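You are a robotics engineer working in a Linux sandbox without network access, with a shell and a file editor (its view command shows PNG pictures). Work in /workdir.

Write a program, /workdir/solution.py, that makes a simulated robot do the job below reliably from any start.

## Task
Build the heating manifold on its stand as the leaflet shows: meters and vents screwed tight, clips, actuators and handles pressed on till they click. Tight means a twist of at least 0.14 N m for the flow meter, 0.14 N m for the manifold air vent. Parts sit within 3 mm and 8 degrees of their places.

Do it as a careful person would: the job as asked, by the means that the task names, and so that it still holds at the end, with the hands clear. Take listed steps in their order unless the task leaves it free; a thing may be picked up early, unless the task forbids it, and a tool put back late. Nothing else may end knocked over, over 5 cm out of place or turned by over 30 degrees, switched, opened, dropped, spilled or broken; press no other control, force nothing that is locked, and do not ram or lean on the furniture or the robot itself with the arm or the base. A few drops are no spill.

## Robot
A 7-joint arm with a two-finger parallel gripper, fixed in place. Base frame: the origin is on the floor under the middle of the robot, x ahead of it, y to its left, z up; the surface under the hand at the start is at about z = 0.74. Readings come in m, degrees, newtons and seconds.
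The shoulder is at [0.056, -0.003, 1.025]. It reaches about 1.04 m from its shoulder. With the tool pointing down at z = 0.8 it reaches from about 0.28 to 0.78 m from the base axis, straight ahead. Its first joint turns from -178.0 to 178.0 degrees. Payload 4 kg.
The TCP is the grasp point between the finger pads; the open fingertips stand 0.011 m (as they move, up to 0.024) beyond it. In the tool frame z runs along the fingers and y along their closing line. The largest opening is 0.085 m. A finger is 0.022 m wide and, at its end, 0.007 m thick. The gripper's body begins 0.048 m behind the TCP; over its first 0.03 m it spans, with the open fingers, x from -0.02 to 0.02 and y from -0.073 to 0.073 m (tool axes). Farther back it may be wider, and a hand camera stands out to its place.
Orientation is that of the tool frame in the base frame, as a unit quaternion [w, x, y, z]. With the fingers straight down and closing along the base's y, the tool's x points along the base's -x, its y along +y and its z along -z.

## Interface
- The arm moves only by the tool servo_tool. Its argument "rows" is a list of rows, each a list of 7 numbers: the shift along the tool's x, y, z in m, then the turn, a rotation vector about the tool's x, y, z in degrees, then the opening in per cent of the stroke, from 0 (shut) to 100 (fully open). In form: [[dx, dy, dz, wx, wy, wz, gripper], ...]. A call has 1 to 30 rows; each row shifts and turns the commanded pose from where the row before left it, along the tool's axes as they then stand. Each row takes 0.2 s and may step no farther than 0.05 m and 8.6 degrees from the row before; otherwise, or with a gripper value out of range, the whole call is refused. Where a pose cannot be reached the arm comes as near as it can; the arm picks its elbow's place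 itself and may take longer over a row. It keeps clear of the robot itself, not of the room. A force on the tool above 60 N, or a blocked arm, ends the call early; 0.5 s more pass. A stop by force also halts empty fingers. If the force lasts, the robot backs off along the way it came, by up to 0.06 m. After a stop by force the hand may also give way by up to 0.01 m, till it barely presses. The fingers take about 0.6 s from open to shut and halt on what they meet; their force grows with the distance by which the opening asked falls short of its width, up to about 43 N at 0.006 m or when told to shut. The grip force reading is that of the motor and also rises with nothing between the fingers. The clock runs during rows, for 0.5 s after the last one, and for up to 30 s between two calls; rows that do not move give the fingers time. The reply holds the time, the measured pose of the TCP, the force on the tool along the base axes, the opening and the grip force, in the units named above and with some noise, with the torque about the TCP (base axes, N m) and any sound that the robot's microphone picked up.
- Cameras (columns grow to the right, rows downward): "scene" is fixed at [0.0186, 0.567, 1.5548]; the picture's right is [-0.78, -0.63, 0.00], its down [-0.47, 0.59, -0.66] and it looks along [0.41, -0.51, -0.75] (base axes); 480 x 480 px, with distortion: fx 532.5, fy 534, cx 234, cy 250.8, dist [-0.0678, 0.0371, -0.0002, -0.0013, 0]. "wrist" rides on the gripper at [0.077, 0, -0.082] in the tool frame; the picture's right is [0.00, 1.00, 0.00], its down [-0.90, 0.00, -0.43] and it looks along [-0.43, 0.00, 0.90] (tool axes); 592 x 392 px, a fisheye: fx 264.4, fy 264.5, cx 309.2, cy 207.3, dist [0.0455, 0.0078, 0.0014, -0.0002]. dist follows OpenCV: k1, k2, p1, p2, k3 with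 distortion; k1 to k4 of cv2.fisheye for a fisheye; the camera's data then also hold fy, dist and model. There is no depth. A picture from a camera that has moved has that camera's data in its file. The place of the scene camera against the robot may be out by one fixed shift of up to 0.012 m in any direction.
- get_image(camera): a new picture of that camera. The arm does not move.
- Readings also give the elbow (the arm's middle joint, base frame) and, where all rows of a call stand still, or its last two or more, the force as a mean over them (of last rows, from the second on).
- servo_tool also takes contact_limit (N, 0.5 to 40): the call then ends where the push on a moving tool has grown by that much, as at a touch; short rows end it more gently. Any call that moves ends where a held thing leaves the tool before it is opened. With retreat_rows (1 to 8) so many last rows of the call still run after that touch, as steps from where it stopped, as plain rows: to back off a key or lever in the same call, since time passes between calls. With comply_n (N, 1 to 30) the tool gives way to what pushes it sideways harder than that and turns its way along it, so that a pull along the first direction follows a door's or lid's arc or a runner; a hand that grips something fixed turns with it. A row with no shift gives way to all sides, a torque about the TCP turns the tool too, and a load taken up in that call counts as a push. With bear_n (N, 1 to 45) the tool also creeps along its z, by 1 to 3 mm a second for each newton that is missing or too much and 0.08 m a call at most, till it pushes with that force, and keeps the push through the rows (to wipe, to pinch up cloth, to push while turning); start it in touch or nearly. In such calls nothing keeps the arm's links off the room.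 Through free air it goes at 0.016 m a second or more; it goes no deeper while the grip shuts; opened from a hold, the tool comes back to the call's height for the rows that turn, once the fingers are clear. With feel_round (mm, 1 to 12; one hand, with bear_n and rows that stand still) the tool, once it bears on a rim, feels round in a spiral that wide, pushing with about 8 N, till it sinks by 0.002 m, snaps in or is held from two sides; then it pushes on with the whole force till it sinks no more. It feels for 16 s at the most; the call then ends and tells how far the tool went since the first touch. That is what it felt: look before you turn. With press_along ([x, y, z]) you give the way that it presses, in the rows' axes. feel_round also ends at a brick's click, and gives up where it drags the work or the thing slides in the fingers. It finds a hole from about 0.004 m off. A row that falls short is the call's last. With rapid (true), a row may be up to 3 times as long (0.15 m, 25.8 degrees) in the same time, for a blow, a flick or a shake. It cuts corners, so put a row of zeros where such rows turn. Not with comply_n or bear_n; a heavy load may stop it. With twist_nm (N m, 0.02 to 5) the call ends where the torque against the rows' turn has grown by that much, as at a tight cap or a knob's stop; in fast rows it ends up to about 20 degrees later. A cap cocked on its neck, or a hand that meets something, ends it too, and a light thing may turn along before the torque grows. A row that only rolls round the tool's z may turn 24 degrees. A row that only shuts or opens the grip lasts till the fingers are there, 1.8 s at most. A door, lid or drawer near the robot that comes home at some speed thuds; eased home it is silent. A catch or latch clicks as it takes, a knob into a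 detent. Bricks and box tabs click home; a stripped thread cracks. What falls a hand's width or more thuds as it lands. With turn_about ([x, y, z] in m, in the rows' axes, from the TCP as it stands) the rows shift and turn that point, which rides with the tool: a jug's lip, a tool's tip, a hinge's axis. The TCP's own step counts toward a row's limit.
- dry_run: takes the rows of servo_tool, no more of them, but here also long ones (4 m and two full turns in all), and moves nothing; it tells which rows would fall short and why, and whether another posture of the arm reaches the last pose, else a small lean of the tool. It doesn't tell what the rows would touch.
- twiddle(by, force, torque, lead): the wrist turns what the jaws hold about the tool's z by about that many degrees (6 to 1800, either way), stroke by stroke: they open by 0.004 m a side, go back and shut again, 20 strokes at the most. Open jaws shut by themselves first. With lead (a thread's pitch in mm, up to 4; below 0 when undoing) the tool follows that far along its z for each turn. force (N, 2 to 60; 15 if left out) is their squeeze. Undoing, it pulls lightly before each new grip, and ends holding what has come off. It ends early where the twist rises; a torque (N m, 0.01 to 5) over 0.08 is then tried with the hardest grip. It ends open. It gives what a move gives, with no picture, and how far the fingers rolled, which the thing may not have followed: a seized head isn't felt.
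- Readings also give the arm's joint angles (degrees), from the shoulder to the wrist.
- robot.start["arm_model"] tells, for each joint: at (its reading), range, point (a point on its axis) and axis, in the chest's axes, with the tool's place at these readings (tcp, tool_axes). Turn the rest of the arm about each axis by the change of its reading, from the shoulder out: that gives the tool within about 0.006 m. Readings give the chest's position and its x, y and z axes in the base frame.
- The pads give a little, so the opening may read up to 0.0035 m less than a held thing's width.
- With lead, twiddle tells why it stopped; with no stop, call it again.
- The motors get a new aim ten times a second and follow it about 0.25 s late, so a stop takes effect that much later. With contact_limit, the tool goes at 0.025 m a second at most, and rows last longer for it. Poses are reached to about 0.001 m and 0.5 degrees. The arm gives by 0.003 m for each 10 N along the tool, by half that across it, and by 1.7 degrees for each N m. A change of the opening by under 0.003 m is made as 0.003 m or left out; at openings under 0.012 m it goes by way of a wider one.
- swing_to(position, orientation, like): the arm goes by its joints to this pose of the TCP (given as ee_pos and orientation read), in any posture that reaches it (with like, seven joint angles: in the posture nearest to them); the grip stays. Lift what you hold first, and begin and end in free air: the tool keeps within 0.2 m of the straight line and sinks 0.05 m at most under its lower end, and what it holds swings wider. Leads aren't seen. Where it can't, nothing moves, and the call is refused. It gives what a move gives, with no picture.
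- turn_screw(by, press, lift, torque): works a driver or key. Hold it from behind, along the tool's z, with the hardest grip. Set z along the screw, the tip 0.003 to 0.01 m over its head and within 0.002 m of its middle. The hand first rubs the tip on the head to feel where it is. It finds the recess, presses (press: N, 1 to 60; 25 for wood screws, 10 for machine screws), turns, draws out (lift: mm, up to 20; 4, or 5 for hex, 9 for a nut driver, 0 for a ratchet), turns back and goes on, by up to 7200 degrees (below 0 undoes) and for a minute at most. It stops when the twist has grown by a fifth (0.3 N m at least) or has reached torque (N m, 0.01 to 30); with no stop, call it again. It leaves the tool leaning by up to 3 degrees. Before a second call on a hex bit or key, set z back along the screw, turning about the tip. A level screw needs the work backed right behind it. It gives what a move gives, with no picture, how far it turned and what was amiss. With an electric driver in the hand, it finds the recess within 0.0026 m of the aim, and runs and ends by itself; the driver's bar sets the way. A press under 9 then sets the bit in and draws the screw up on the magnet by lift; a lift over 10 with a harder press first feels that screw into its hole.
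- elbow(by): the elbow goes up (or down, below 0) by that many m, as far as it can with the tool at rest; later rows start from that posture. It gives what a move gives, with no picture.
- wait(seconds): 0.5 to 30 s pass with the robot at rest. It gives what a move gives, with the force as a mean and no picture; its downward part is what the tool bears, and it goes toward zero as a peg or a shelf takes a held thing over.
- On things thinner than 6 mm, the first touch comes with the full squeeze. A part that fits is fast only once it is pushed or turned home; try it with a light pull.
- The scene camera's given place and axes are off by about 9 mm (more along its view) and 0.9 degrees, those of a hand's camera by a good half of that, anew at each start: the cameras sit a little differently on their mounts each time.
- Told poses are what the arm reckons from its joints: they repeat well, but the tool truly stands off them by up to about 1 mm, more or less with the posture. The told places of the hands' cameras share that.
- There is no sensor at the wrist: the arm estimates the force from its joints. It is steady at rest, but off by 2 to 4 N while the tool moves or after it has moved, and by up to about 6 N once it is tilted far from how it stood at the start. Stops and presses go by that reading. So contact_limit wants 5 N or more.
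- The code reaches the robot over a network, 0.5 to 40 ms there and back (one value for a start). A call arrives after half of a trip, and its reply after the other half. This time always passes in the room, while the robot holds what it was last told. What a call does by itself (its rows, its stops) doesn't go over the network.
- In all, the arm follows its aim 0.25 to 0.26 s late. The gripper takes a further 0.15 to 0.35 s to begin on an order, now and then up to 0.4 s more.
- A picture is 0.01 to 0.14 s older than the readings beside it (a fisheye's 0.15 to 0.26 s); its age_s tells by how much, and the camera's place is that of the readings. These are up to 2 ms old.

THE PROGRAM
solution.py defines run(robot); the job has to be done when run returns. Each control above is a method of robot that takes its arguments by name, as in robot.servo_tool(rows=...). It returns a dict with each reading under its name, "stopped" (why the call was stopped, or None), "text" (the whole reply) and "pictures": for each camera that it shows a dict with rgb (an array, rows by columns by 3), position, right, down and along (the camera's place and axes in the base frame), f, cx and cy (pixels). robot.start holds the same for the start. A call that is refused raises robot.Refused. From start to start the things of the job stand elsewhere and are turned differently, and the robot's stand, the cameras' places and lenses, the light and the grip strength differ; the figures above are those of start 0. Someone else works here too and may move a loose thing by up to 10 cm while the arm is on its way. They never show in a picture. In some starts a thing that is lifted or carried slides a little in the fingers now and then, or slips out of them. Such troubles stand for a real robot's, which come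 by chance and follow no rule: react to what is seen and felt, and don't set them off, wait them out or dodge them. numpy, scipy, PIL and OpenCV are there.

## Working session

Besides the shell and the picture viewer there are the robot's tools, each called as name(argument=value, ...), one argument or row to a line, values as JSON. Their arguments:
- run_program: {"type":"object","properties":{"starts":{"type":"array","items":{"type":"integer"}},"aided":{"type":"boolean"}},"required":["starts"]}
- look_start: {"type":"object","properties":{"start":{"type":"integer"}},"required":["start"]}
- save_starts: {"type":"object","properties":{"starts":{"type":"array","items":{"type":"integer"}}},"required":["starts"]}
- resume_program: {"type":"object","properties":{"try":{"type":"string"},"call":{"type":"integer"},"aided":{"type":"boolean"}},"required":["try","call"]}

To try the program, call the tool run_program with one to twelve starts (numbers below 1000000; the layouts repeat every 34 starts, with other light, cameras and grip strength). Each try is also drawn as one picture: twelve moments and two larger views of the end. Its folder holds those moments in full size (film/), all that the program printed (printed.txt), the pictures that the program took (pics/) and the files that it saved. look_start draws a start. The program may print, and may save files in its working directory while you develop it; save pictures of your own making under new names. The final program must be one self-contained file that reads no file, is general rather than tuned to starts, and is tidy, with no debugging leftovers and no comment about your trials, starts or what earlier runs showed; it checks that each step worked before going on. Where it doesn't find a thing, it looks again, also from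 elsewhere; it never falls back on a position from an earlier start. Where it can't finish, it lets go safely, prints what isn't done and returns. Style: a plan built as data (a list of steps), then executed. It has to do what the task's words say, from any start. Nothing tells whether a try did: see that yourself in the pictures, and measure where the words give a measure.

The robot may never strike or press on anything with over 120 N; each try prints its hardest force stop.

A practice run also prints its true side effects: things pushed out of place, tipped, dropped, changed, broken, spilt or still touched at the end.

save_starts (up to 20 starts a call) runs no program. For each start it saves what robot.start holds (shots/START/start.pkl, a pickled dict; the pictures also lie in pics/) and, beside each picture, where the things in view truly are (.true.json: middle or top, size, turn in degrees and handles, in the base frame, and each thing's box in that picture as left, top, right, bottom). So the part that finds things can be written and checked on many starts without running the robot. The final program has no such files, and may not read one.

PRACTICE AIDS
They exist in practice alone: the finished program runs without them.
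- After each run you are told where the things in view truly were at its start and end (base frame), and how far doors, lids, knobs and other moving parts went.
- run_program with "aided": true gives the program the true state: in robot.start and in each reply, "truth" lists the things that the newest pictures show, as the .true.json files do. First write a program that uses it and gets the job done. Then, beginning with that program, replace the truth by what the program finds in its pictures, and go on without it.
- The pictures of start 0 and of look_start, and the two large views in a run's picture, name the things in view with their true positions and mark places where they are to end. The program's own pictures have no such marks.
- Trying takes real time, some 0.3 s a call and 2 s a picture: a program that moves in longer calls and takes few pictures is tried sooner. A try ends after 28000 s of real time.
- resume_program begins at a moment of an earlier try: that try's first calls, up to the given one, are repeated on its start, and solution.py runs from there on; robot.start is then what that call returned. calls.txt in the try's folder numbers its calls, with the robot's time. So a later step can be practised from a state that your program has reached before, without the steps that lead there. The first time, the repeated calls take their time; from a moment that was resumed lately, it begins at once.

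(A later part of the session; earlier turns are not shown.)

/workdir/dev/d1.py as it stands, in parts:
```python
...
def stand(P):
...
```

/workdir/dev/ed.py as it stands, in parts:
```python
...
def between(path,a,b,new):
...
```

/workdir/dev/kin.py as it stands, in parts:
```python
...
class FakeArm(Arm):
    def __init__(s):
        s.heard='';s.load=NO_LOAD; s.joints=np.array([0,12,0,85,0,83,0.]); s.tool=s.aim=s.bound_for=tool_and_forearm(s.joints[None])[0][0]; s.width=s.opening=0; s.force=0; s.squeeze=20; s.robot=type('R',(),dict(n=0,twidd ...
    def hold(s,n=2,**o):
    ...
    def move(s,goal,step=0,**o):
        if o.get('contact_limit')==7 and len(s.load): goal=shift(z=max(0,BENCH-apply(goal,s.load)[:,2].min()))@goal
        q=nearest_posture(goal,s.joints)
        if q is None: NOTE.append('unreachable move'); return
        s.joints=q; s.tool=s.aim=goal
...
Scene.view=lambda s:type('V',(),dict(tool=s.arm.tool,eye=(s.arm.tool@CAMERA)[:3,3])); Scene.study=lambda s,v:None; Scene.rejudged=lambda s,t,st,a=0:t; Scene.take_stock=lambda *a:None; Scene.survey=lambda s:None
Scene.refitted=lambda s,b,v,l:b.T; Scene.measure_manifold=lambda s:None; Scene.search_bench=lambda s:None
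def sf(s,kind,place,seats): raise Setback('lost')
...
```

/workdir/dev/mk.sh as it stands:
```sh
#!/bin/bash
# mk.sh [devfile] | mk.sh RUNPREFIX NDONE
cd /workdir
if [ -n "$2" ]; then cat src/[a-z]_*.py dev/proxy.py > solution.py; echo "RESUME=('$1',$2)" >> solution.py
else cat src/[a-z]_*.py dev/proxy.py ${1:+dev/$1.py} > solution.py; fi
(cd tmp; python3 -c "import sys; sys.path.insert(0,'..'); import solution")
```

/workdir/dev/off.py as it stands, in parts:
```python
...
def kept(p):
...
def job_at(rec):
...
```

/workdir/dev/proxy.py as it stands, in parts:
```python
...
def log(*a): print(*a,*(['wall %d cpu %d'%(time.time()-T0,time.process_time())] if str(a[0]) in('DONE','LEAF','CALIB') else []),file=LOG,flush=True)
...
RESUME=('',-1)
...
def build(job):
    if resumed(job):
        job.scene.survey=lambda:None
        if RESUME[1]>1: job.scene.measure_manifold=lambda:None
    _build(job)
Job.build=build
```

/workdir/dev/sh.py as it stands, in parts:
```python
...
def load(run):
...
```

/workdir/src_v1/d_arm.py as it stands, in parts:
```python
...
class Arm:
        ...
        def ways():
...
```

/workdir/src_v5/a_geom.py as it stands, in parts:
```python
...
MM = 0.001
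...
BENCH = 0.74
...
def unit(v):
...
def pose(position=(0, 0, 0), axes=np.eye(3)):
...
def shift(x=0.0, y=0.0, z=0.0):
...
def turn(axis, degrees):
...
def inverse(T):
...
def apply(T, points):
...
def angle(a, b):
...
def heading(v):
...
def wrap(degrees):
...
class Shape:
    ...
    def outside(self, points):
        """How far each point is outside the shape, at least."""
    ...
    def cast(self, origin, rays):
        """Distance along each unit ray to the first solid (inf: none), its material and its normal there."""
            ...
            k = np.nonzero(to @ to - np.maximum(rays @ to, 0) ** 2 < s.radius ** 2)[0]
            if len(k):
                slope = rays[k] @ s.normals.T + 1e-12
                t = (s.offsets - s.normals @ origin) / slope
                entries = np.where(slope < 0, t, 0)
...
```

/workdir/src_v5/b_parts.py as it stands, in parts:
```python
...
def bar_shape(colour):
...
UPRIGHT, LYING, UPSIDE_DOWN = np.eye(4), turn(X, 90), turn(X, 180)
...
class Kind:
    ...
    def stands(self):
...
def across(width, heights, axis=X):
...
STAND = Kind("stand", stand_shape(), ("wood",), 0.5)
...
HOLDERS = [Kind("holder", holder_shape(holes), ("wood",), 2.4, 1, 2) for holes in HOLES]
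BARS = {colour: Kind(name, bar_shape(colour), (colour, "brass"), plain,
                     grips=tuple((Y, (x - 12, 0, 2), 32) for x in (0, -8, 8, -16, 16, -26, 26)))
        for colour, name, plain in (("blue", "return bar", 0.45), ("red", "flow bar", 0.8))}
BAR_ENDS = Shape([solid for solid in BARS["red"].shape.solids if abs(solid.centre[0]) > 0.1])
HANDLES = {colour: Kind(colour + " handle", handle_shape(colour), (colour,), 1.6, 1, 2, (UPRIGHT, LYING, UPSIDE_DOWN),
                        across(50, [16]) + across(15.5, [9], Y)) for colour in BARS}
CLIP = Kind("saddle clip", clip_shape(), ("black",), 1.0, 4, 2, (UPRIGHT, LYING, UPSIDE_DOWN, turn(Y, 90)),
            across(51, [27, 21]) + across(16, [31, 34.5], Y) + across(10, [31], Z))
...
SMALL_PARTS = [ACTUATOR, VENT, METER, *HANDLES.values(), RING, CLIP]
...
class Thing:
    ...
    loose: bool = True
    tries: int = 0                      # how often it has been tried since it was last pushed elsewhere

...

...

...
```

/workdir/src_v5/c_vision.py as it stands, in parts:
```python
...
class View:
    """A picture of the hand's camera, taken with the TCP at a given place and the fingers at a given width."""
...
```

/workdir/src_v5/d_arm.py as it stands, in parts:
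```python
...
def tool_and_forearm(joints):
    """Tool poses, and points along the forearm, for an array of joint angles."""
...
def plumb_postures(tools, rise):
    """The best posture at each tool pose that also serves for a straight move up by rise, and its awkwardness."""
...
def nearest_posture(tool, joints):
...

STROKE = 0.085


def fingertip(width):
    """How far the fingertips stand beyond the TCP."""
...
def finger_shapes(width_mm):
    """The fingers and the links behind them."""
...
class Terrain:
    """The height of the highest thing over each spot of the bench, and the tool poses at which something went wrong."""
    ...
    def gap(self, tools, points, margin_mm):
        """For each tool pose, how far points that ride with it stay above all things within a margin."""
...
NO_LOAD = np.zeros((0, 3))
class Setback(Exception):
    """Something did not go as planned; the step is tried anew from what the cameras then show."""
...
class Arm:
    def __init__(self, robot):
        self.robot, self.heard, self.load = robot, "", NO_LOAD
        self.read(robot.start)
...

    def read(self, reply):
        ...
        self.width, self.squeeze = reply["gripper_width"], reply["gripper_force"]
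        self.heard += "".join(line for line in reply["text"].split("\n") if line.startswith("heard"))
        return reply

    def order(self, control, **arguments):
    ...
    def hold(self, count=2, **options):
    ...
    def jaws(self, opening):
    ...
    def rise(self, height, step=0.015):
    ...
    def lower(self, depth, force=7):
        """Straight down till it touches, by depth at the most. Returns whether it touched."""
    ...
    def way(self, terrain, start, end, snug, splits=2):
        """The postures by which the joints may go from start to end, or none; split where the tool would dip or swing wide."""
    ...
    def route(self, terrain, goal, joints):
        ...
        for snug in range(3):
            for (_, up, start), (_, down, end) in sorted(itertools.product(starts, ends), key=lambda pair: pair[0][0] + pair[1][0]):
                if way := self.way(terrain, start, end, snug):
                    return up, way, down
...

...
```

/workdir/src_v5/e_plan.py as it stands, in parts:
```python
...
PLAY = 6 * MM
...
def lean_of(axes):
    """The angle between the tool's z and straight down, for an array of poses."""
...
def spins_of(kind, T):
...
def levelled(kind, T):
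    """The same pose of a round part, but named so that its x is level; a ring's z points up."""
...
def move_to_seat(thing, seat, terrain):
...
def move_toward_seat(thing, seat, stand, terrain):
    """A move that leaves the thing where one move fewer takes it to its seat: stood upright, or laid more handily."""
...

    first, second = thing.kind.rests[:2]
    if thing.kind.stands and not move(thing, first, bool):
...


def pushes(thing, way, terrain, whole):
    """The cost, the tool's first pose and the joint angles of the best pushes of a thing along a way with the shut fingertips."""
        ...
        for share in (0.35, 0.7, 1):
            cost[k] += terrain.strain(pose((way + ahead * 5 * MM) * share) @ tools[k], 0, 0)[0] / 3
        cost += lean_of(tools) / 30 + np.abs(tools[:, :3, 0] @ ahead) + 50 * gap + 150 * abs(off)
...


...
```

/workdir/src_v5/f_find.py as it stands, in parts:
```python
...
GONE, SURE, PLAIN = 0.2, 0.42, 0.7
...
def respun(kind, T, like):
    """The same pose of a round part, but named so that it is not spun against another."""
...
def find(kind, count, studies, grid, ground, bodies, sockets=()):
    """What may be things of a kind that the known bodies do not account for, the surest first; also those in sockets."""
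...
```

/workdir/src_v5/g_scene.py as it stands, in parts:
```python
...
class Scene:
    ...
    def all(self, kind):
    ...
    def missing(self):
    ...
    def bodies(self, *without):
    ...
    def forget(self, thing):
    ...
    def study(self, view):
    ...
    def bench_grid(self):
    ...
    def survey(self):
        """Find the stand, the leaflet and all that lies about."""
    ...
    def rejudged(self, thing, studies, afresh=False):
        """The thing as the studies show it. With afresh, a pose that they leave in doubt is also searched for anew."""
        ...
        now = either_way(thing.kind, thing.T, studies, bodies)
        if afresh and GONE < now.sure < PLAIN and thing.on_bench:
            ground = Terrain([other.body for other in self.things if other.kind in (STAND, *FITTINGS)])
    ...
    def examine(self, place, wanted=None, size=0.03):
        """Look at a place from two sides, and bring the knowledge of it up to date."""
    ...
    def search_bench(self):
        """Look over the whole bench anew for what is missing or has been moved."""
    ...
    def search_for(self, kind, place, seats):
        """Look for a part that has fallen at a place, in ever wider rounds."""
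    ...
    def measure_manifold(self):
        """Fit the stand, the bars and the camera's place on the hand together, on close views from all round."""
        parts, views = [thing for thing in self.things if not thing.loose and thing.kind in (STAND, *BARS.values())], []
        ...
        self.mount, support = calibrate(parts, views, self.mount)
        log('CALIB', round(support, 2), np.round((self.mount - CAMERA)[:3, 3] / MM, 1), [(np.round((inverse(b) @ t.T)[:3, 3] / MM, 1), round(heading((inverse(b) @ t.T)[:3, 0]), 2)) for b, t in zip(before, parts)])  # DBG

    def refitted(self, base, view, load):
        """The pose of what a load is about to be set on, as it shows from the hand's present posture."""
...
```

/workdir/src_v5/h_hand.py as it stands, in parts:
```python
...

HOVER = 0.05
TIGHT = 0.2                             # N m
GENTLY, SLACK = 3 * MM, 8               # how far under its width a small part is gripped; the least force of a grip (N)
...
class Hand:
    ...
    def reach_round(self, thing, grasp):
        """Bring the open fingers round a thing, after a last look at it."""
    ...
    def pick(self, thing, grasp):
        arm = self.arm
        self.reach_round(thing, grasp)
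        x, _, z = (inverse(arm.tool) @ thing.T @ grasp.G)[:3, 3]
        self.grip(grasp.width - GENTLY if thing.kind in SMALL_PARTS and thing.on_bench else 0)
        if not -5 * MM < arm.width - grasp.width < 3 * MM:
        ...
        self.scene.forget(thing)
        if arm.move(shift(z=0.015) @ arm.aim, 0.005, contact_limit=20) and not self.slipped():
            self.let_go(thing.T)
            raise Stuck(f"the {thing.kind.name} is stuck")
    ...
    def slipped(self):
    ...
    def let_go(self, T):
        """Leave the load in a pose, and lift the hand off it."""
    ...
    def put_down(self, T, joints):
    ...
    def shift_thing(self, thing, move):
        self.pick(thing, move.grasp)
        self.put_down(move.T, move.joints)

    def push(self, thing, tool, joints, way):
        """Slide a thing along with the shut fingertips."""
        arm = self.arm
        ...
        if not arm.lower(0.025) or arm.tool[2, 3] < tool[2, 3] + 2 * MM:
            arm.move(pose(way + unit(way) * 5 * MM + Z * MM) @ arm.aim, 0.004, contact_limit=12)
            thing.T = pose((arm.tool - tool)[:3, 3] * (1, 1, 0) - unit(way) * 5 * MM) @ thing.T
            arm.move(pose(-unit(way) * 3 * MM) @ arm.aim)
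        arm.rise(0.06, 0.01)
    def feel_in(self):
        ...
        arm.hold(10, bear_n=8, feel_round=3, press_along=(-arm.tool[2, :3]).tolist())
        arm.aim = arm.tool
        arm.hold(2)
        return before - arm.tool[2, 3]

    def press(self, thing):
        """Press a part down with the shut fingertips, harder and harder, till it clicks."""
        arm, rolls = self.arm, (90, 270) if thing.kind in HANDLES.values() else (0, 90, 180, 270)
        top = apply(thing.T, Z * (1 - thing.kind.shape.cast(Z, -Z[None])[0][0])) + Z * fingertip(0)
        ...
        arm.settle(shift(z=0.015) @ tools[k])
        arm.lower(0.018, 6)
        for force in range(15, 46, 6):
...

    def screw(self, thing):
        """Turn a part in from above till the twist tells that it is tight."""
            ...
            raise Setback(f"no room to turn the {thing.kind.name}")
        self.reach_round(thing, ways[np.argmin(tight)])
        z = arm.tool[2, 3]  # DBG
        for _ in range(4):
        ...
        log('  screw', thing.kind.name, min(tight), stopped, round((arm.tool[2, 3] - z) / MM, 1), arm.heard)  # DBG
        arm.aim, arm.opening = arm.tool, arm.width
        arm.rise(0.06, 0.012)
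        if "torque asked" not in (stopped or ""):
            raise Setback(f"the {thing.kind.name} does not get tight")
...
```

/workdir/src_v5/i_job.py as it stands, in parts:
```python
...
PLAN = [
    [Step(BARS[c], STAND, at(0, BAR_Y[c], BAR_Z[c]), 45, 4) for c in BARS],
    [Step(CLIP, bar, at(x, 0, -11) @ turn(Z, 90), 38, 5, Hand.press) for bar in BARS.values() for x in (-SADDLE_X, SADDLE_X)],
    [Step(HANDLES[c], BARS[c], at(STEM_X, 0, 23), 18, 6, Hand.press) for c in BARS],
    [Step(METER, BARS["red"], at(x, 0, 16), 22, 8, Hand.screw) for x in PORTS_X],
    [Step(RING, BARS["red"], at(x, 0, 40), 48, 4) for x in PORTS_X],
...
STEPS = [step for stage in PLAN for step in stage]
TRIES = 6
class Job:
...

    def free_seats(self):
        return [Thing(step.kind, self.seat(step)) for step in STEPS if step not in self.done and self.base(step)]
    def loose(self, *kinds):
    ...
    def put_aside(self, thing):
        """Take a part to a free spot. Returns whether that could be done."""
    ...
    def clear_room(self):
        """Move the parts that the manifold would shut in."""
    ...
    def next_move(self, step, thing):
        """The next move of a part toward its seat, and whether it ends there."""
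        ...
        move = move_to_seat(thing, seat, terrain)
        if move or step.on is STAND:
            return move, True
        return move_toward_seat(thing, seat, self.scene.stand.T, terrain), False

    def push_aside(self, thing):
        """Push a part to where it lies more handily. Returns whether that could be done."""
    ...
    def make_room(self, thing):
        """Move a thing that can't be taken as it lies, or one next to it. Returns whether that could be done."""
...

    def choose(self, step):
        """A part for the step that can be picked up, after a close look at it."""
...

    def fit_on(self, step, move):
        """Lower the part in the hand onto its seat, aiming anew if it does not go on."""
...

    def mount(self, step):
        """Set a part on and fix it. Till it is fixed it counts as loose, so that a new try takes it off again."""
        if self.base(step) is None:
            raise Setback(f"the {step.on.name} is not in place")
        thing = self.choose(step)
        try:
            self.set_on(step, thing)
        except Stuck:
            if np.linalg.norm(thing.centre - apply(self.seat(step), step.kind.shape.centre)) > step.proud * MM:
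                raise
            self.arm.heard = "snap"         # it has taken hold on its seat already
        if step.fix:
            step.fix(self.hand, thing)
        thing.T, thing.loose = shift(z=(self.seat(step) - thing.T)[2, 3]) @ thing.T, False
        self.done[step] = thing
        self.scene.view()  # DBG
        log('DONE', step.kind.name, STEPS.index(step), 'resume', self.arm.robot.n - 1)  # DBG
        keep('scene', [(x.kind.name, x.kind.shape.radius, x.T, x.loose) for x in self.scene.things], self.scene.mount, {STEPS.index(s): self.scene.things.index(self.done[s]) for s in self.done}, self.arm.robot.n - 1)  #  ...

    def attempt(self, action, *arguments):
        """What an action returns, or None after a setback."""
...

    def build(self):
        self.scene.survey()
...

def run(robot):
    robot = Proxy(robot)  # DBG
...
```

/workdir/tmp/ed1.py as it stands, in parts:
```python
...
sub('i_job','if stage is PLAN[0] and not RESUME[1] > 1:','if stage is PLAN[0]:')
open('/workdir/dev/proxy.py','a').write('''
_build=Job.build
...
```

View /workdir/tmp/m.png

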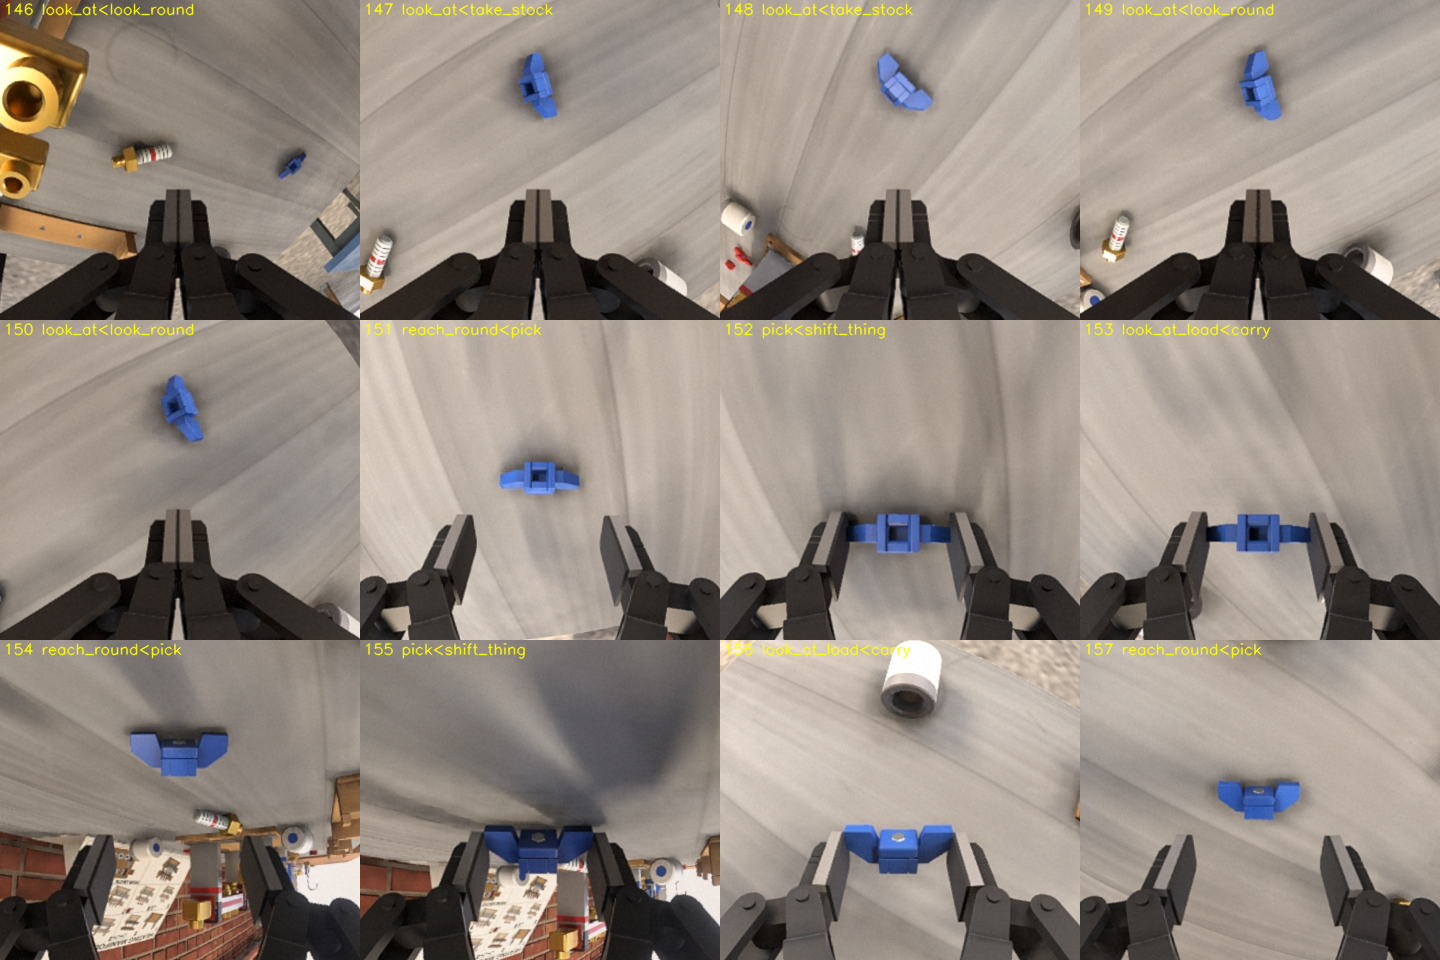

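```bash
cd /workdir
cat > tmp/e.py <<'E'
from dev.ed import *
# rests
sub('b_parts','(colour,), 1.6, 1, 2, (UPRIGHT, LYING, UPSIDE_DOWN),\n                        across','(colour,), 1.6, 1, 2,\n                        (UPRIGHT, LYING, UPSIDE_DOWN, turn(X, 132.6)), across')
between('b_parts','BARS = {colour','BAR_ENDS','''BARS = {colour: Kind(name, bar_shape(colour), (colour, "brass"), plain, 1, 1, (UPRIGHT, LYING, turn(X, -90)),
                     tuple((Y, (x - 12, 0, 2), 32) for x in (0, -8, 8, -16, 16, -26, 26)) + across(68, [-6], Z) + across(24, ports))
        for colour, name, plain, ports in (("blue", "return bar", 0.45, [27, 28.5]), ("red", "flow bar", 0.8, [23, 24.5]))}
''')
# arm
sub('d_arm','''        if len(k):
            joints[k], cost[k] = plumb_postures(tools[k], rise)
''','''        between = np.array(list(itertools.product((-0.011, 0, 0.011), np.linspace(-wide / 2, wide / 2, 15), [fingertip(0)])))
        k = k[self.gap(shift(z=HOVER) @ tools[k], between, 4) > 3 * MM]
        if len(k):
            joints[k], cost[k] = plumb_postures(tools[k], rise)
''')
sub('d_arm','STROKE = 0.085\n','STROKE = 0.085\nHOVER = 0.05                            # how far over a thing the fingers open and shut\n')
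sub('h_hand','HOVER = 0.05\n','')
sub('d_arm','self.robot, self.heard, self.load = robot, "", NO_LOAD','self.robot, self.heard, self.popped, self.load = robot, "", False, NO_LOAD')
sub('d_arm','''        self.heard += "".join(line for line in reply["text"].split("\\n") if line.startswith("heard"))
''','''        sounds = "".join(line for line in reply["text"].split("\\n") if line.startswith("heard"))
        self.heard, self.popped = self.heard + sounds, self.popped or "pop" in sounds
''')
sub('d_arm','''            for (_, up, start), (_, down, end) in sorted(itertools.product(starts, ends), key=lambda pair: pair[0][0] + pair[1][0]):
''','''            for (_, up, start), (_, down, end) in sorted(itertools.product(starts, ends), key=lambda pair: (
                    pair[0][0] + pair[1][0] + 2 * max(pair[0][1][2, 3], pair[1][1][2, 3]))):
''')
# plan
between('e_plan','    first, second = thing.kind.rests[:2]','def pushes','''    first, *others = thing.kind.rests
    if thing.kind.stands and not move(thing, first, bool):
        return next(filter(None, (move(thing, rest, lambda there: move(there, first, bool)) for rest in others)), None)
    return move(thing, first, lambda there: move_to_seat(there, seat, terrain))


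''')
sub('e_plan','pose((way + ahead * 5 * MM) * share)','pose((way + ahead * (gap - 6 * MM)) * share)')
# hand
between('h_hand','        if arm.move(shift(z=0.015) @ arm.aim','            self.let_go(thing.T)','''        pull, step = (6, 0.7 * MM) if small and not thing.on_bench else (20, 5 * MM)
        if arm.move(shift(z=0.015) @ arm.aim, step, contact_limit=pull) and not self.slipped():
''')
sub('h_hand','''        arm = self.arm
        self.reach_round(thing, grasp)
''','''        arm, small = self.arm, thing.kind in SMALL_PARTS
        self.reach_round(thing, grasp)
''')
sub('h_hand','if thing.kind in SMALL_PARTS and thing.on_bench else 0)','if small and thing.on_bench else 0)')
sub('h_hand','''            arm.move(pose(way + unit(way) * 5 * MM + Z * MM) @ arm.aim, 0.004, contact_limit=12)
            thing.T = pose((arm.tool - tool)[:3, 3] * (1, 1, 0) - unit(way) * 5 * MM) @ thing.T
''','''            leads, skin = np.outer(np.arange(0.04, step=MM), unit(way)), apply(thing.T, thing.kind.shape.skin(4))
            lead = leads[(finger_shapes(0)[0].outside(apply(inverse(tool), skin - leads[:, None])).min(1) < 0).argmax()]
            arm.move(pose(lead + way + Z * MM) @ arm.aim, 0.004, contact_limit=12)
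            thing.T = pose((arm.tool - tool)[:3, 3] * (1, 1, 0) - lead) @ thing.T
'''.replace('np.arange(0.04, step=MM)','np.arange(40) * MM'))
sub('h_hand','''    def press(self, thing):
        """Press a part down with the shut fingertips, harder and harder, till it clicks."""
''','''    def bear_down(self, thing):
        """Press on a part with the shut fingertips, harder and harder, till it clicks. Returns whether they met it."""
''')
between('h_hand','        arm.lower(0.018, 6)','    def screw','''        arm.lower(0.021, 6)
        met = arm.tool[2, 3] > tools[k, 2, 3] - 4 * MM
        log('  touch', thing.kind.name, np.round((arm.tool - tools[k])[:3, 3] / MM, 1))  # DBG
        for force in range(15, 46, 6):
            if met and "snap" not in arm.heard and "pop" not in arm.heard:
                arm.hold(8, bear_n=force)
        log('  press', thing.kind.name, np.round((arm.tool - tools[k])[:3, 3] / MM, 1), arm.force, arm.heard)  # DBG
        arm.rise(0.06)
        return met

    def press(self, thing):
        """Press a part on. A click after a pop may be that of another part, and does not count."""
        if not self.bear_down(thing):
            self.scene.forget(thing)
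            raise Setback(f"the {thing.kind.name} is not on its seat")
        if "snap" not in self.arm.heard or "pop" in self.arm.heard:
            raise Setback(f"the {thing.kind.name} does not click")

''')
sub('h_hand','''        arm.aim, arm.opening = arm.tool, arm.width
        arm.rise(0.06, 0.012)
''','''        arm.aim = arm.tool
        arm.jaws(way.width + PLAY * 1.4)
        arm.hold(2)
        arm.rise(0.06, 0.012)
''')
sub('h_hand','        self.reach_round(thing, ways[np.argmin(tight)])\n','        way = ways[np.argmin(tight)]\n        self.reach_round(thing, way)\n')
# scene
sub('g_scene','''"""Fit the stand, the bars and the camera's place on the hand together, on close views from all round."""''','''"""Fit the stand, the bars and the camera's place on the hand together, on close views from all round. Returns these."""''')
sub('g_scene','''for b, t in zip(before, parts)])  # DBG
''','''for b, t in zip(before, parts)])  # DBG
        return views
''')
sub('g_scene','if afresh and GONE < now.sure < PLAIN and thing.on_bench:','if afresh and GONE < now.sure < (1 if thing.kind in SMALL_PARTS else PLAIN) and thing.on_bench:')
# job
sub('i_job','''    def free_seats(self):''','''    def seated(self, step, thing):
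        """Whether a part stands on the seat of a step."""
        kind, seat = step.kind, self.seat(step)
        offs = [apply(T, kind.shape.corners) - apply(seat, kind.shape.corners)
                for T in spins_of(kind, respun(kind, levelled(kind, thing.T), seat))]
        return any(np.abs(off[:, :2]).max() < 3 * MM and -3 * MM < off[:, 2].min() and off[:, 2].max() < step.proud * MM for off in offs)

    def free_seats(self):''')
sub('i_job','''        if move or step.on is STAND:
            return move, True
        return move_toward_seat(thing, seat, self.scene.stand.T, terrain), False
''','''        return move or move_toward_seat(thing, seat, self.scene.stand.T, terrain), move is not None
''')
between('i_job','    def choose(self, step):','    def fit_on','''    def clear_seat(self, step):
        """Take away what has come to lie on the seat of a step."""
        seat, skin = self.seat(step)[None], step.kind.shape.skin(6)
        for thing in self.loose(*SMALL_PARTS):
            if thing.kind is not step.kind and not thing.on_bench and Terrain([thing.body]).gap(seat, skin, 2)[0] < MM:
                if not self.put_aside(thing) and thing in self.scene.things:
                    raise Setback(f"the place of the {step.kind.name} is not free")

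    def choose(self, step):
        """The part for a step that is nearest to its seat and can be picked up, if any can."""
        scene, seat = self.scene, self.seat(step)
        if not self.loose(step.kind):
            scene.search_for(step.kind, np.r_[seat[:2, 3], BENCH], self.free_seats())
        parts = sorted(self.loose(step.kind), key=lambda thing: np.linalg.norm(thing.centre - seat[:3, 3]))
        if not parts:
            scene.enough[step.kind] = 0.65 * scene.enough.get(step.kind, SURE)
            raise Setback(f"no {step.kind.name} is found")
        return next((thing for thing in parts if len(parts) == 1 or self.seated(step, thing) or self.next_move(step, thing)[0]), parts[0])

    def get_ready(self, step):
        """Move a part till one more move takes it to its seat, with a close look before each. Returns it and that move.

        One that stands on the seat needs no move, unless it has been tried in vain as it stands."""
        scene, thing = self.scene, None
        for _ in range(10):
            thing = thing if thing in scene.things else self.choose(step)
            scene.examine(thing.centre, thing, thing.kind.shape.radius)
            if thing not in scene.things or thing.tries >= 2 and self.push_aside(thing):
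                continue
            move, last = (None, True) if not thing.tries and self.seated(step, thing) else self.next_move(step, thing)
            thing.tries += bool(move or last)
            log('MOVE', thing.kind.name, last, *(['cost %.1f' % move.cost, 'lean', int(lean_of(thing.T @ move.grasp.G)), int(lean_of(move.T @ move.grasp.G)), 'w', round(move.grasp.width / MM), np.round(thing.centre / MM), int(angle(thing.T[:3, 2], Z)), np.round(move.T[:3, 3] / MM)] if move else ['NONE']))  # DBG
            if last:
                return thing, move
            if move:
                self.hand.shift_thing(thing, move)
            elif not self.make_room(thing):
                break
        raise Setback(f"no {step.kind.name} can be brought to its place")

''')
between('i_job','    def mount(self, step):','        thing.T, thing.loose =','''    def mount(self, step):
        """Set a part on and fix it. Till it is fixed it counts as loose, so that a later try may take it off again."""
        self.clear_seat(step)
        thing, move = self.get_ready(step)
        self.arm.heard = ""
        try:
            if move:
                self.hand.pick(thing, move.grasp)
                self.fit_on(step, move)
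                thing.tries = 0
        except Stuck:
            if np.linalg.norm(thing.centre - apply(self.seat(step), step.kind.shape.centre)) > step.proud * MM:
                raise
            self.arm.heard = "snap"         # it has taken hold on its seat already
        if step.fix:
            step.fix(self.hand, thing)
''')
sub('h_hand','''        self.put_down(move.T, move.joints)

    def push''','''        self.put_down(move.T, move.joints)
        thing.tries = 0

    def push''')
sub('b_parts','how often it has been tried since it was last pushed elsewhere','how often it has been tried since it was last moved')
sub('i_job','''    def attempt(self, action''','''    def check_bars(self):
        """Measure how the bars sit. One that does not sit right is to be mounted anew; else room is made for the next steps."""
        scene = self.scene
        studies = [scene.study(view) for view in scene.measure_manifold()]
        for step in PLAN[0]:
            now = scene.rejudged(self.done[step], studies)
            log('  bar', round(now.sure, 2), np.round((inverse(self.seat(step)) @ now.T)[:3, 3] / MM, 1), round(angle(now.T[:3, 0], self.seat(step)[:3, 0]), 1), round(angle(now.T[:3, 2], Z), 1), self.seated(step, now))  # DBG
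            if now.sure < GONE or not self.seated(step, now):
                self.done.pop(step).loose = True
        if scene.missing():
            scene.search_bench()
        self.clear_room()

    def check_clips(self):
        """Something has popped: press the clips once more. One that is gone is to be mounted anew."""
        for step in [step for step in self.done if step.kind is CLIP]:
            self.arm.heard = ""
            if not self.hand.bear_down(self.done[step]):
                self.scene.forget(self.done.pop(step))
        self.arm.popped = False

    def attempt(self, action''')
between('i_job','    def build(self):','def run(robot)','''    def due(self):
        """The steps that are left of the first unfinished stage."""
        return next(filter(None, ([step for step in stage if step not in self.done] for stage in PLAN)), [])

    def build(self):
        self.scene.survey()
        self.clear_room()
        tries = dict.fromkeys(STEPS, 0)
        while steps := [step for step in self.due() if tries[step] < 2 * TRIES]:
            step = min(steps, key=lambda step: tries[step] // TRIES)
            tries[step] += 1
            self.attempt(self.mount, step)
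            if self.arm.popped:
                self.attempt(self.check_clips)
            if step in PLAN[0] and all(bar in self.done for bar in PLAN[0]):
                self.attempt(self.check_bars)


''')
E
./py -m tmp.e; dev/mk.sh; grep -n "ways = grasps" -A4 src/h_hand.py
```

```text
232:        ways = grasps(thing, terrain, lean=0)
233-        tight = [np.isinf(terrain.strain(np.array([thing.T @ at(z=-5) @ way.G @ turn(Z, roll) for roll in (-45, -20, 20, 45)]),
234-                                         way.width, way.width + 0.01)[0]).sum() for way in ways]
235-        if not ways:
236-            raise Setback(f"no room to turn the {thing.kind.name}")
```

```bash
cd /workdir; cat > tmp/e.py <<'E'
from dev.ed import *
sub('i_job','if thing.kind is not step.kind and not thing.on_bench and Terrain([thing.body]).gap(seat, skin, 2)[0] < MM:','if thing.kind is not step.kind and Terrain([thing.body]).gap(seat, skin, 2)[0] < MM:')
sub('i_job','''        for step in PLAN[0]:
            now =''','''        for step in [step for step in PLAN[0] if step in self.done]:
            now =''')
sub('i_job','if step in PLAN[0] and all(bar in self.done for bar in PLAN[0]):','if step in PLAN[0] and any(other is not step for other in self.done):')
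sub('i_job','"""Measure how the bars sit. One that does not sit right is to be mounted anew; else room is made for the next steps."""','"""Measure how the bars sit, and make room for the next steps. A bar that does not sit right is to be mounted anew."""')
sub('/workdir/dev/kin.py',"s.heard='';","s.heard='';s.popped=False;")
sub('/workdir/dev/kin.py',"Scene.measure_manifold=lambda s:None","Scene.measure_manifold=lambda s:[]")
sub('/workdir/dev/kin.py',"        q=nearest_posture(goal,s.joints)\n","        if o.get('contact_limit')==6: goal=shift(z=.006)@goal\n        q=nearest_posture(goal,s.joints)\n")
sub('/workdir/dev/proxy.py',"        if RESUME[1]>1: job.scene.measure_manifold=lambda:None\n","")
E
./py -m tmp.e; cat dev/sv.py dev/t3.py dev/t19.py | cut -c1-240; (timeout 560 ./py -m dev.real 0 1 2 3 4 5 6 7 8 9 10 11 > tmp/r1.txt 2>&1 &) ; sleep 200; cat tmp/r1.txt
```

```text
from dev.off import *
import os
def survey_of(run):
    """offline scene + studies of the first sweep (cached stand/mount)"""
    f=open(rundir(run)+'/pics.pkl','rb'); D=[]
    while True:
        try: d=pickle.load(f)
        except Exception: break
        if len(D)>=21 or len(D)>11 and 'sweep' not in d['tag']: break
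        D.append(d)
    V=[View(d['pic'],d['p'],d['w'],CAMERA) for d in D]; sc=Scene(None); it=iter(V)
    sc.look_at=lambda *a,**k:[v for v in [next(it,None)] if v]
    c='/workdir/tmp/sv_%s.pkl'%run
    if os.path.exists(c):
        sc.mount,T,LT=pickle.load(open(c,'rb')); sc.stand=Thing(STAND,T,loose=False); sc.things=[sc.stand,Thing(LEAFLET_ROOM,LT,loose=False)]
        for v in V: v.set_mount(sc.mount)
        S=[sc.study(v) for v in V]
    else:
        S=[]; ts=sc.take_stock; sc.take_stock=lambda s,g,r:S.extend(s); sc.survey(); sc.take_stock=ts
        pickle.dump((sc.mount,sc.stand.T,sc.things[1].T),open(c,'wb'))
    truth={}
    for d in D:
        for x in d.get('truth') or []: truth[x['name'],tuple(np.round(x['centre'],2))]=x
    return sc,S,list(truth.values())
RUNS=['031_start%d'%k for k in (0,1,2,4,5,6,7,8,9,10,11,21)]+['030_start23']
from dev.sv import *
L.log=lambda *a:None
L.FLOORPEN=float(sys.argv[1])
NM={'lock ring':'lock ring','actuator':'actuator','air vent':'air vent','blue handle':'blue butt','red handle':'red butt'}
for run in RUNS:
    sc,S,truth=survey_of(run); out=[]; F=[]; of=find
    def fnd(*a):
        r=of(*a); F.extend(r); return r
    L.find=fnd; sc.find_missing(S,sc.bench_grid()); L.find=of
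    for x in truth:
        k=[k for k in [*BARS.values(),*SMALL_PARTS] if NM.get(k.name,k.name) in x['name']]
        if not k: continue
        m=[f for f in F if f.kind is k[0] and np.linalg.norm(f.centre-x['centre'])<0.008]
        s=max([f.sure for f in m],default=-1)
        if s<0.7: out.append('%s %.2f (%d,%d)'%(k[0].name,s,*apply(inverse(sc.stand.T),x['centre'])[:2]/MM))
    for f in F:
        if f.kind.grips and f.sure>0.25 and not any(NM.get(f.kind.name,f.kind.name) in x['name'] and np.linalg.norm(f.centre-x['centre'])<0.008 for x in truth):
            out.append('?%s %.2f (%d,%d)'%(f.kind.name,f.sure,*apply(inverse(sc.stand.T),f.centre)[:2]/MM))
    print(run[4:],len(truth),'; '.join(out),flush=True)
"""errors of wanted things at recheck against truth"""
from dev.off import *
import collections
NAMES={'saddle clip':'saddle clip','flow meter':'flow meter','lock ring':'red lock ring','air vent':'manifold air vent','actuator':'valve actuator','red handle':'red butterfly handle','blue handle':'blue butterfly handle','flow bar':'flow b
rows=[]
for r in sorted(sum((glob.glob('/workdir/runs/%s*'%p) for p in sys.argv[1:]),[])):
    D=[d.get('truth') for d in load(r)]
    for k in kept(r.split('/')[-1]):
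        if k[1]=='recheck' and k[6] and D[k[0]]:
            kind=kind_of(k[2]); c=apply(k[3],kind.shape.centre); tr=D[k[0]]
            if isinstance(tr,dict): tr=sum(tr.values(),[])
            ms=[np.array(t['centre']) for t in tr if t['name']==NAMES[k[2]]]
            if ms:
                e=min(ms,key=lambda m:np.linalg.norm(m-c))-c
                rows.append((k[2],k[4],np.linalg.norm(e[:2])/MM,r.split('/')[-1],k[0]))
for name in sorted({r[0] for r in rows}):
    R=[r for r in rows if r[0]==name and r[2]<30]
    print(name,len(R),'err',np.round(np.percentile([r[2] for r in R],[50,90,100]),1),'sure',np.round(np.percentile([r[1] for r in R],[0,10,50]),2))
    if 'bar' not in name:
        for r in sorted(R,key=lambda r:r[1]):
            if r[2]>3 or r[1]<0.5: print('   ',round(r[1],2),round(r[2],1),r[3],r[4])
0 [] done 19 moves 35 deg 11121 51s {'ASIDE actuator ': 1}
1 [] done 19 moves 34 deg 11495 45s {}
2 [] done 19 moves 32 deg 10563 31s {'ASIDE lock ring ': 1}
3 [] done 19 moves 34 deg 10639 35s {}
4 [] done 19 moves 35 deg 11311 33s {}
```

```bash
cd /workdir; cat > dev/t25.py <<'E'
"""bars found in the survey views, with one rest and with three"""
from dev.off import *
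L.log=lambda *a:None
def first(run):
    f=open(run+'/pics.pkl','rb'); D=[]
    while True:
        d=pickle.load(f)
        if len(D)>11 and 'sweep' not in d['tag']: return D
        D.append(d)
ALL=BARS['red'].rests
for r in sorted(sum((glob.glob('/workdir/runs/%s*'%p) for p in sys.argv[1:]),[])):
    D=first(r); rec=[k for k in kept(r.split('/')[-1]) if k[1]=='scene'][0]; sc=job_at(rec).scene; sc.things=sc.things[:2]
    S=[sc.study(View(d['pic'],d['p'],d['w'],sc.mount)) for d in D]; tr={t['name']:t for d in D for t in d['truth'] or []}; out=[]
    for rests in (ALL[:1],ALL):
        sc.things=sc.things[:2]
        for kind in BARS.values():
            kind.rests=rests
            f=find(kind,1,S,sc.bench_grid(),Terrain([sc.stand.body]),sc.bodies())
            t=tr[kind.name]; sc.things+=f[:1]
            out.append('%.2f/%.0f/%.0f/%.0f'%(f[0].sure,np.linalg.norm(f[0].centre-t['centre'])/MM,angle(f[0].T[:3,2],Z)-t['tilt'],wrap(heading(f[0].T[:3,0])-t['yaw'])) if f else 'none')
    print(r[-11:],*out,flush=True)
E
timeout 570 ./py -m dev.t25 039 040; cat tmp/r1.txt
```

```text
039_start37 1.02/2/1/0 1.15/1/1/0 1.01/2/1/0 1.14/1/1/0
039_start42 0.78/1/1/0 1.17/2/0/-0 0.78/1/1/0 1.17/2/0/-0
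039_start44 0.66/1/0/0 0.78/1/1/0 0.65/1/0/0 0.78/1/1/0
039_start45 0.94/1/0/-0 0.97/1/1/0 0.94/1/0/-0 0.96/1/1/0
039_start46 1.11/2/0/-0 0.90/1/1/-0 1.12/2/0/-0 0.90/1/1/-0
039_start47 0.83/1/0/-0 0.97/1/1/-0 0.83/1/1/-0 0.97/1/1/-0
039_start48 0.91/1/0/-0 1.42/1/0/-0 0.91/1/0/-0 1.41/1/0/0
039_start51 0.67/2/0/0 1.03/1/0/0 0.67/2/0/0 1.03/1/0/0
039_start52 1.06/1/0/0 1.45/2/0/0 1.07/1/0/0 1.45/2/0/0
040_start53 0.71/1/1/0 1.02/1/0/0 0.71/1/1/0 1.01/1/0/0
040_start54 0.88/1/0/-0 0.89/1/1/-0 0.88/1/0/-0 0.89/1/1/-0
040_start56 0.87/2/0/-0 1.05/3/1/-0 0.87/2/0/-0 1.05/3/0/-0
040_start57 0.79/2/0/-0 1.34/1/0/0 0.79/2/0/-0 1.33/1/0/0
040_start58 1.05/2/1/-0 1.20/2/1/-0 1.07/2/0/-0 1.19/2/1/-0
040_start59 0.79/2/1/0 0.91/2/1/-0 0.79/2/1/0 0.91/2/1/-0
040_start60 1.09/1/0/0 1.27/2/1/-0 1.08/1/0/0 1.27/2/1/-0
040_start61 1.01/2/1/-0 0.85/1/1/-0 1.01/2/1/-0 0.86/1/1/-0
040_start62 1.13/1/1/1 0.96/1/0/-0 1.14/1/1/1 0.95/1/0/-0
0 [] done 19 moves 35 deg 11121 51s {'ASIDE actuator ': 1}
1 [] done 19 moves 34 deg 11495 45s {}
2 [] done 19 moves 32 deg 10563 31s {'ASIDE lock ring ': 1}
3 [] done 19 moves 34 deg 10639 35s {}
4 [] done 19 moves 35 deg 11311 33s {}
5 [] done 19 moves 35 deg 11833 37s {}
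6 [] done 19 moves 33 deg 11034 36s {'PUSH saddle clip ': 1}
7 [] done 19 moves 35 deg 11051 33s {}
8 [] done 19 moves 34 deg 11233 38s {'ASIDE flow meter ': 1, 'ASIDE lock ring ': 1, 'ASIDE saddle clip ': 1}
9 [] done 19 moves 34 deg 11517 32s {}
```

```bash
cd /workdir; cat > dev/e50.py <<'E'

# ---- experiment: drop each bar once on its way
del PLAN[1:]
_carry,_swing=Hand.carry,Arm.swing; DROPPED=[]; ARMED=[]
def carry(s,T,joints,height):
    if s.load.thing.kind in BARS.values() and s.load.thing.kind not in DROPPED: DROPPED.append(s.load.thing.kind); ARMED.append(np.random.default_rng(int(abs(T[:3,3].sum())*1e6)).uniform(0.1,0.8))
    return _carry(s,T,joints,height)
def swing(s,goal,joints,splits=2):
    if ARMED:
        f=ARMED.pop(); q=s.joints+f*(joints-s.joints); _swing(s,tool_and_forearm(q[None])[0][0],q)
        log('INJECT',round(f,2),np.round(s.tool[:3,3]/MM)); s.jaws(0.045); s.hold(4); s.jaws(0); s.hold(3); raise Setback('injected')
    return _swing(s,goal,joints,splits)
Hand.carry,Arm.swing=carry,swing
TRIES=2
E
pkill -f dev.real; dev/mk.sh e50
```

```text
(no output)
```

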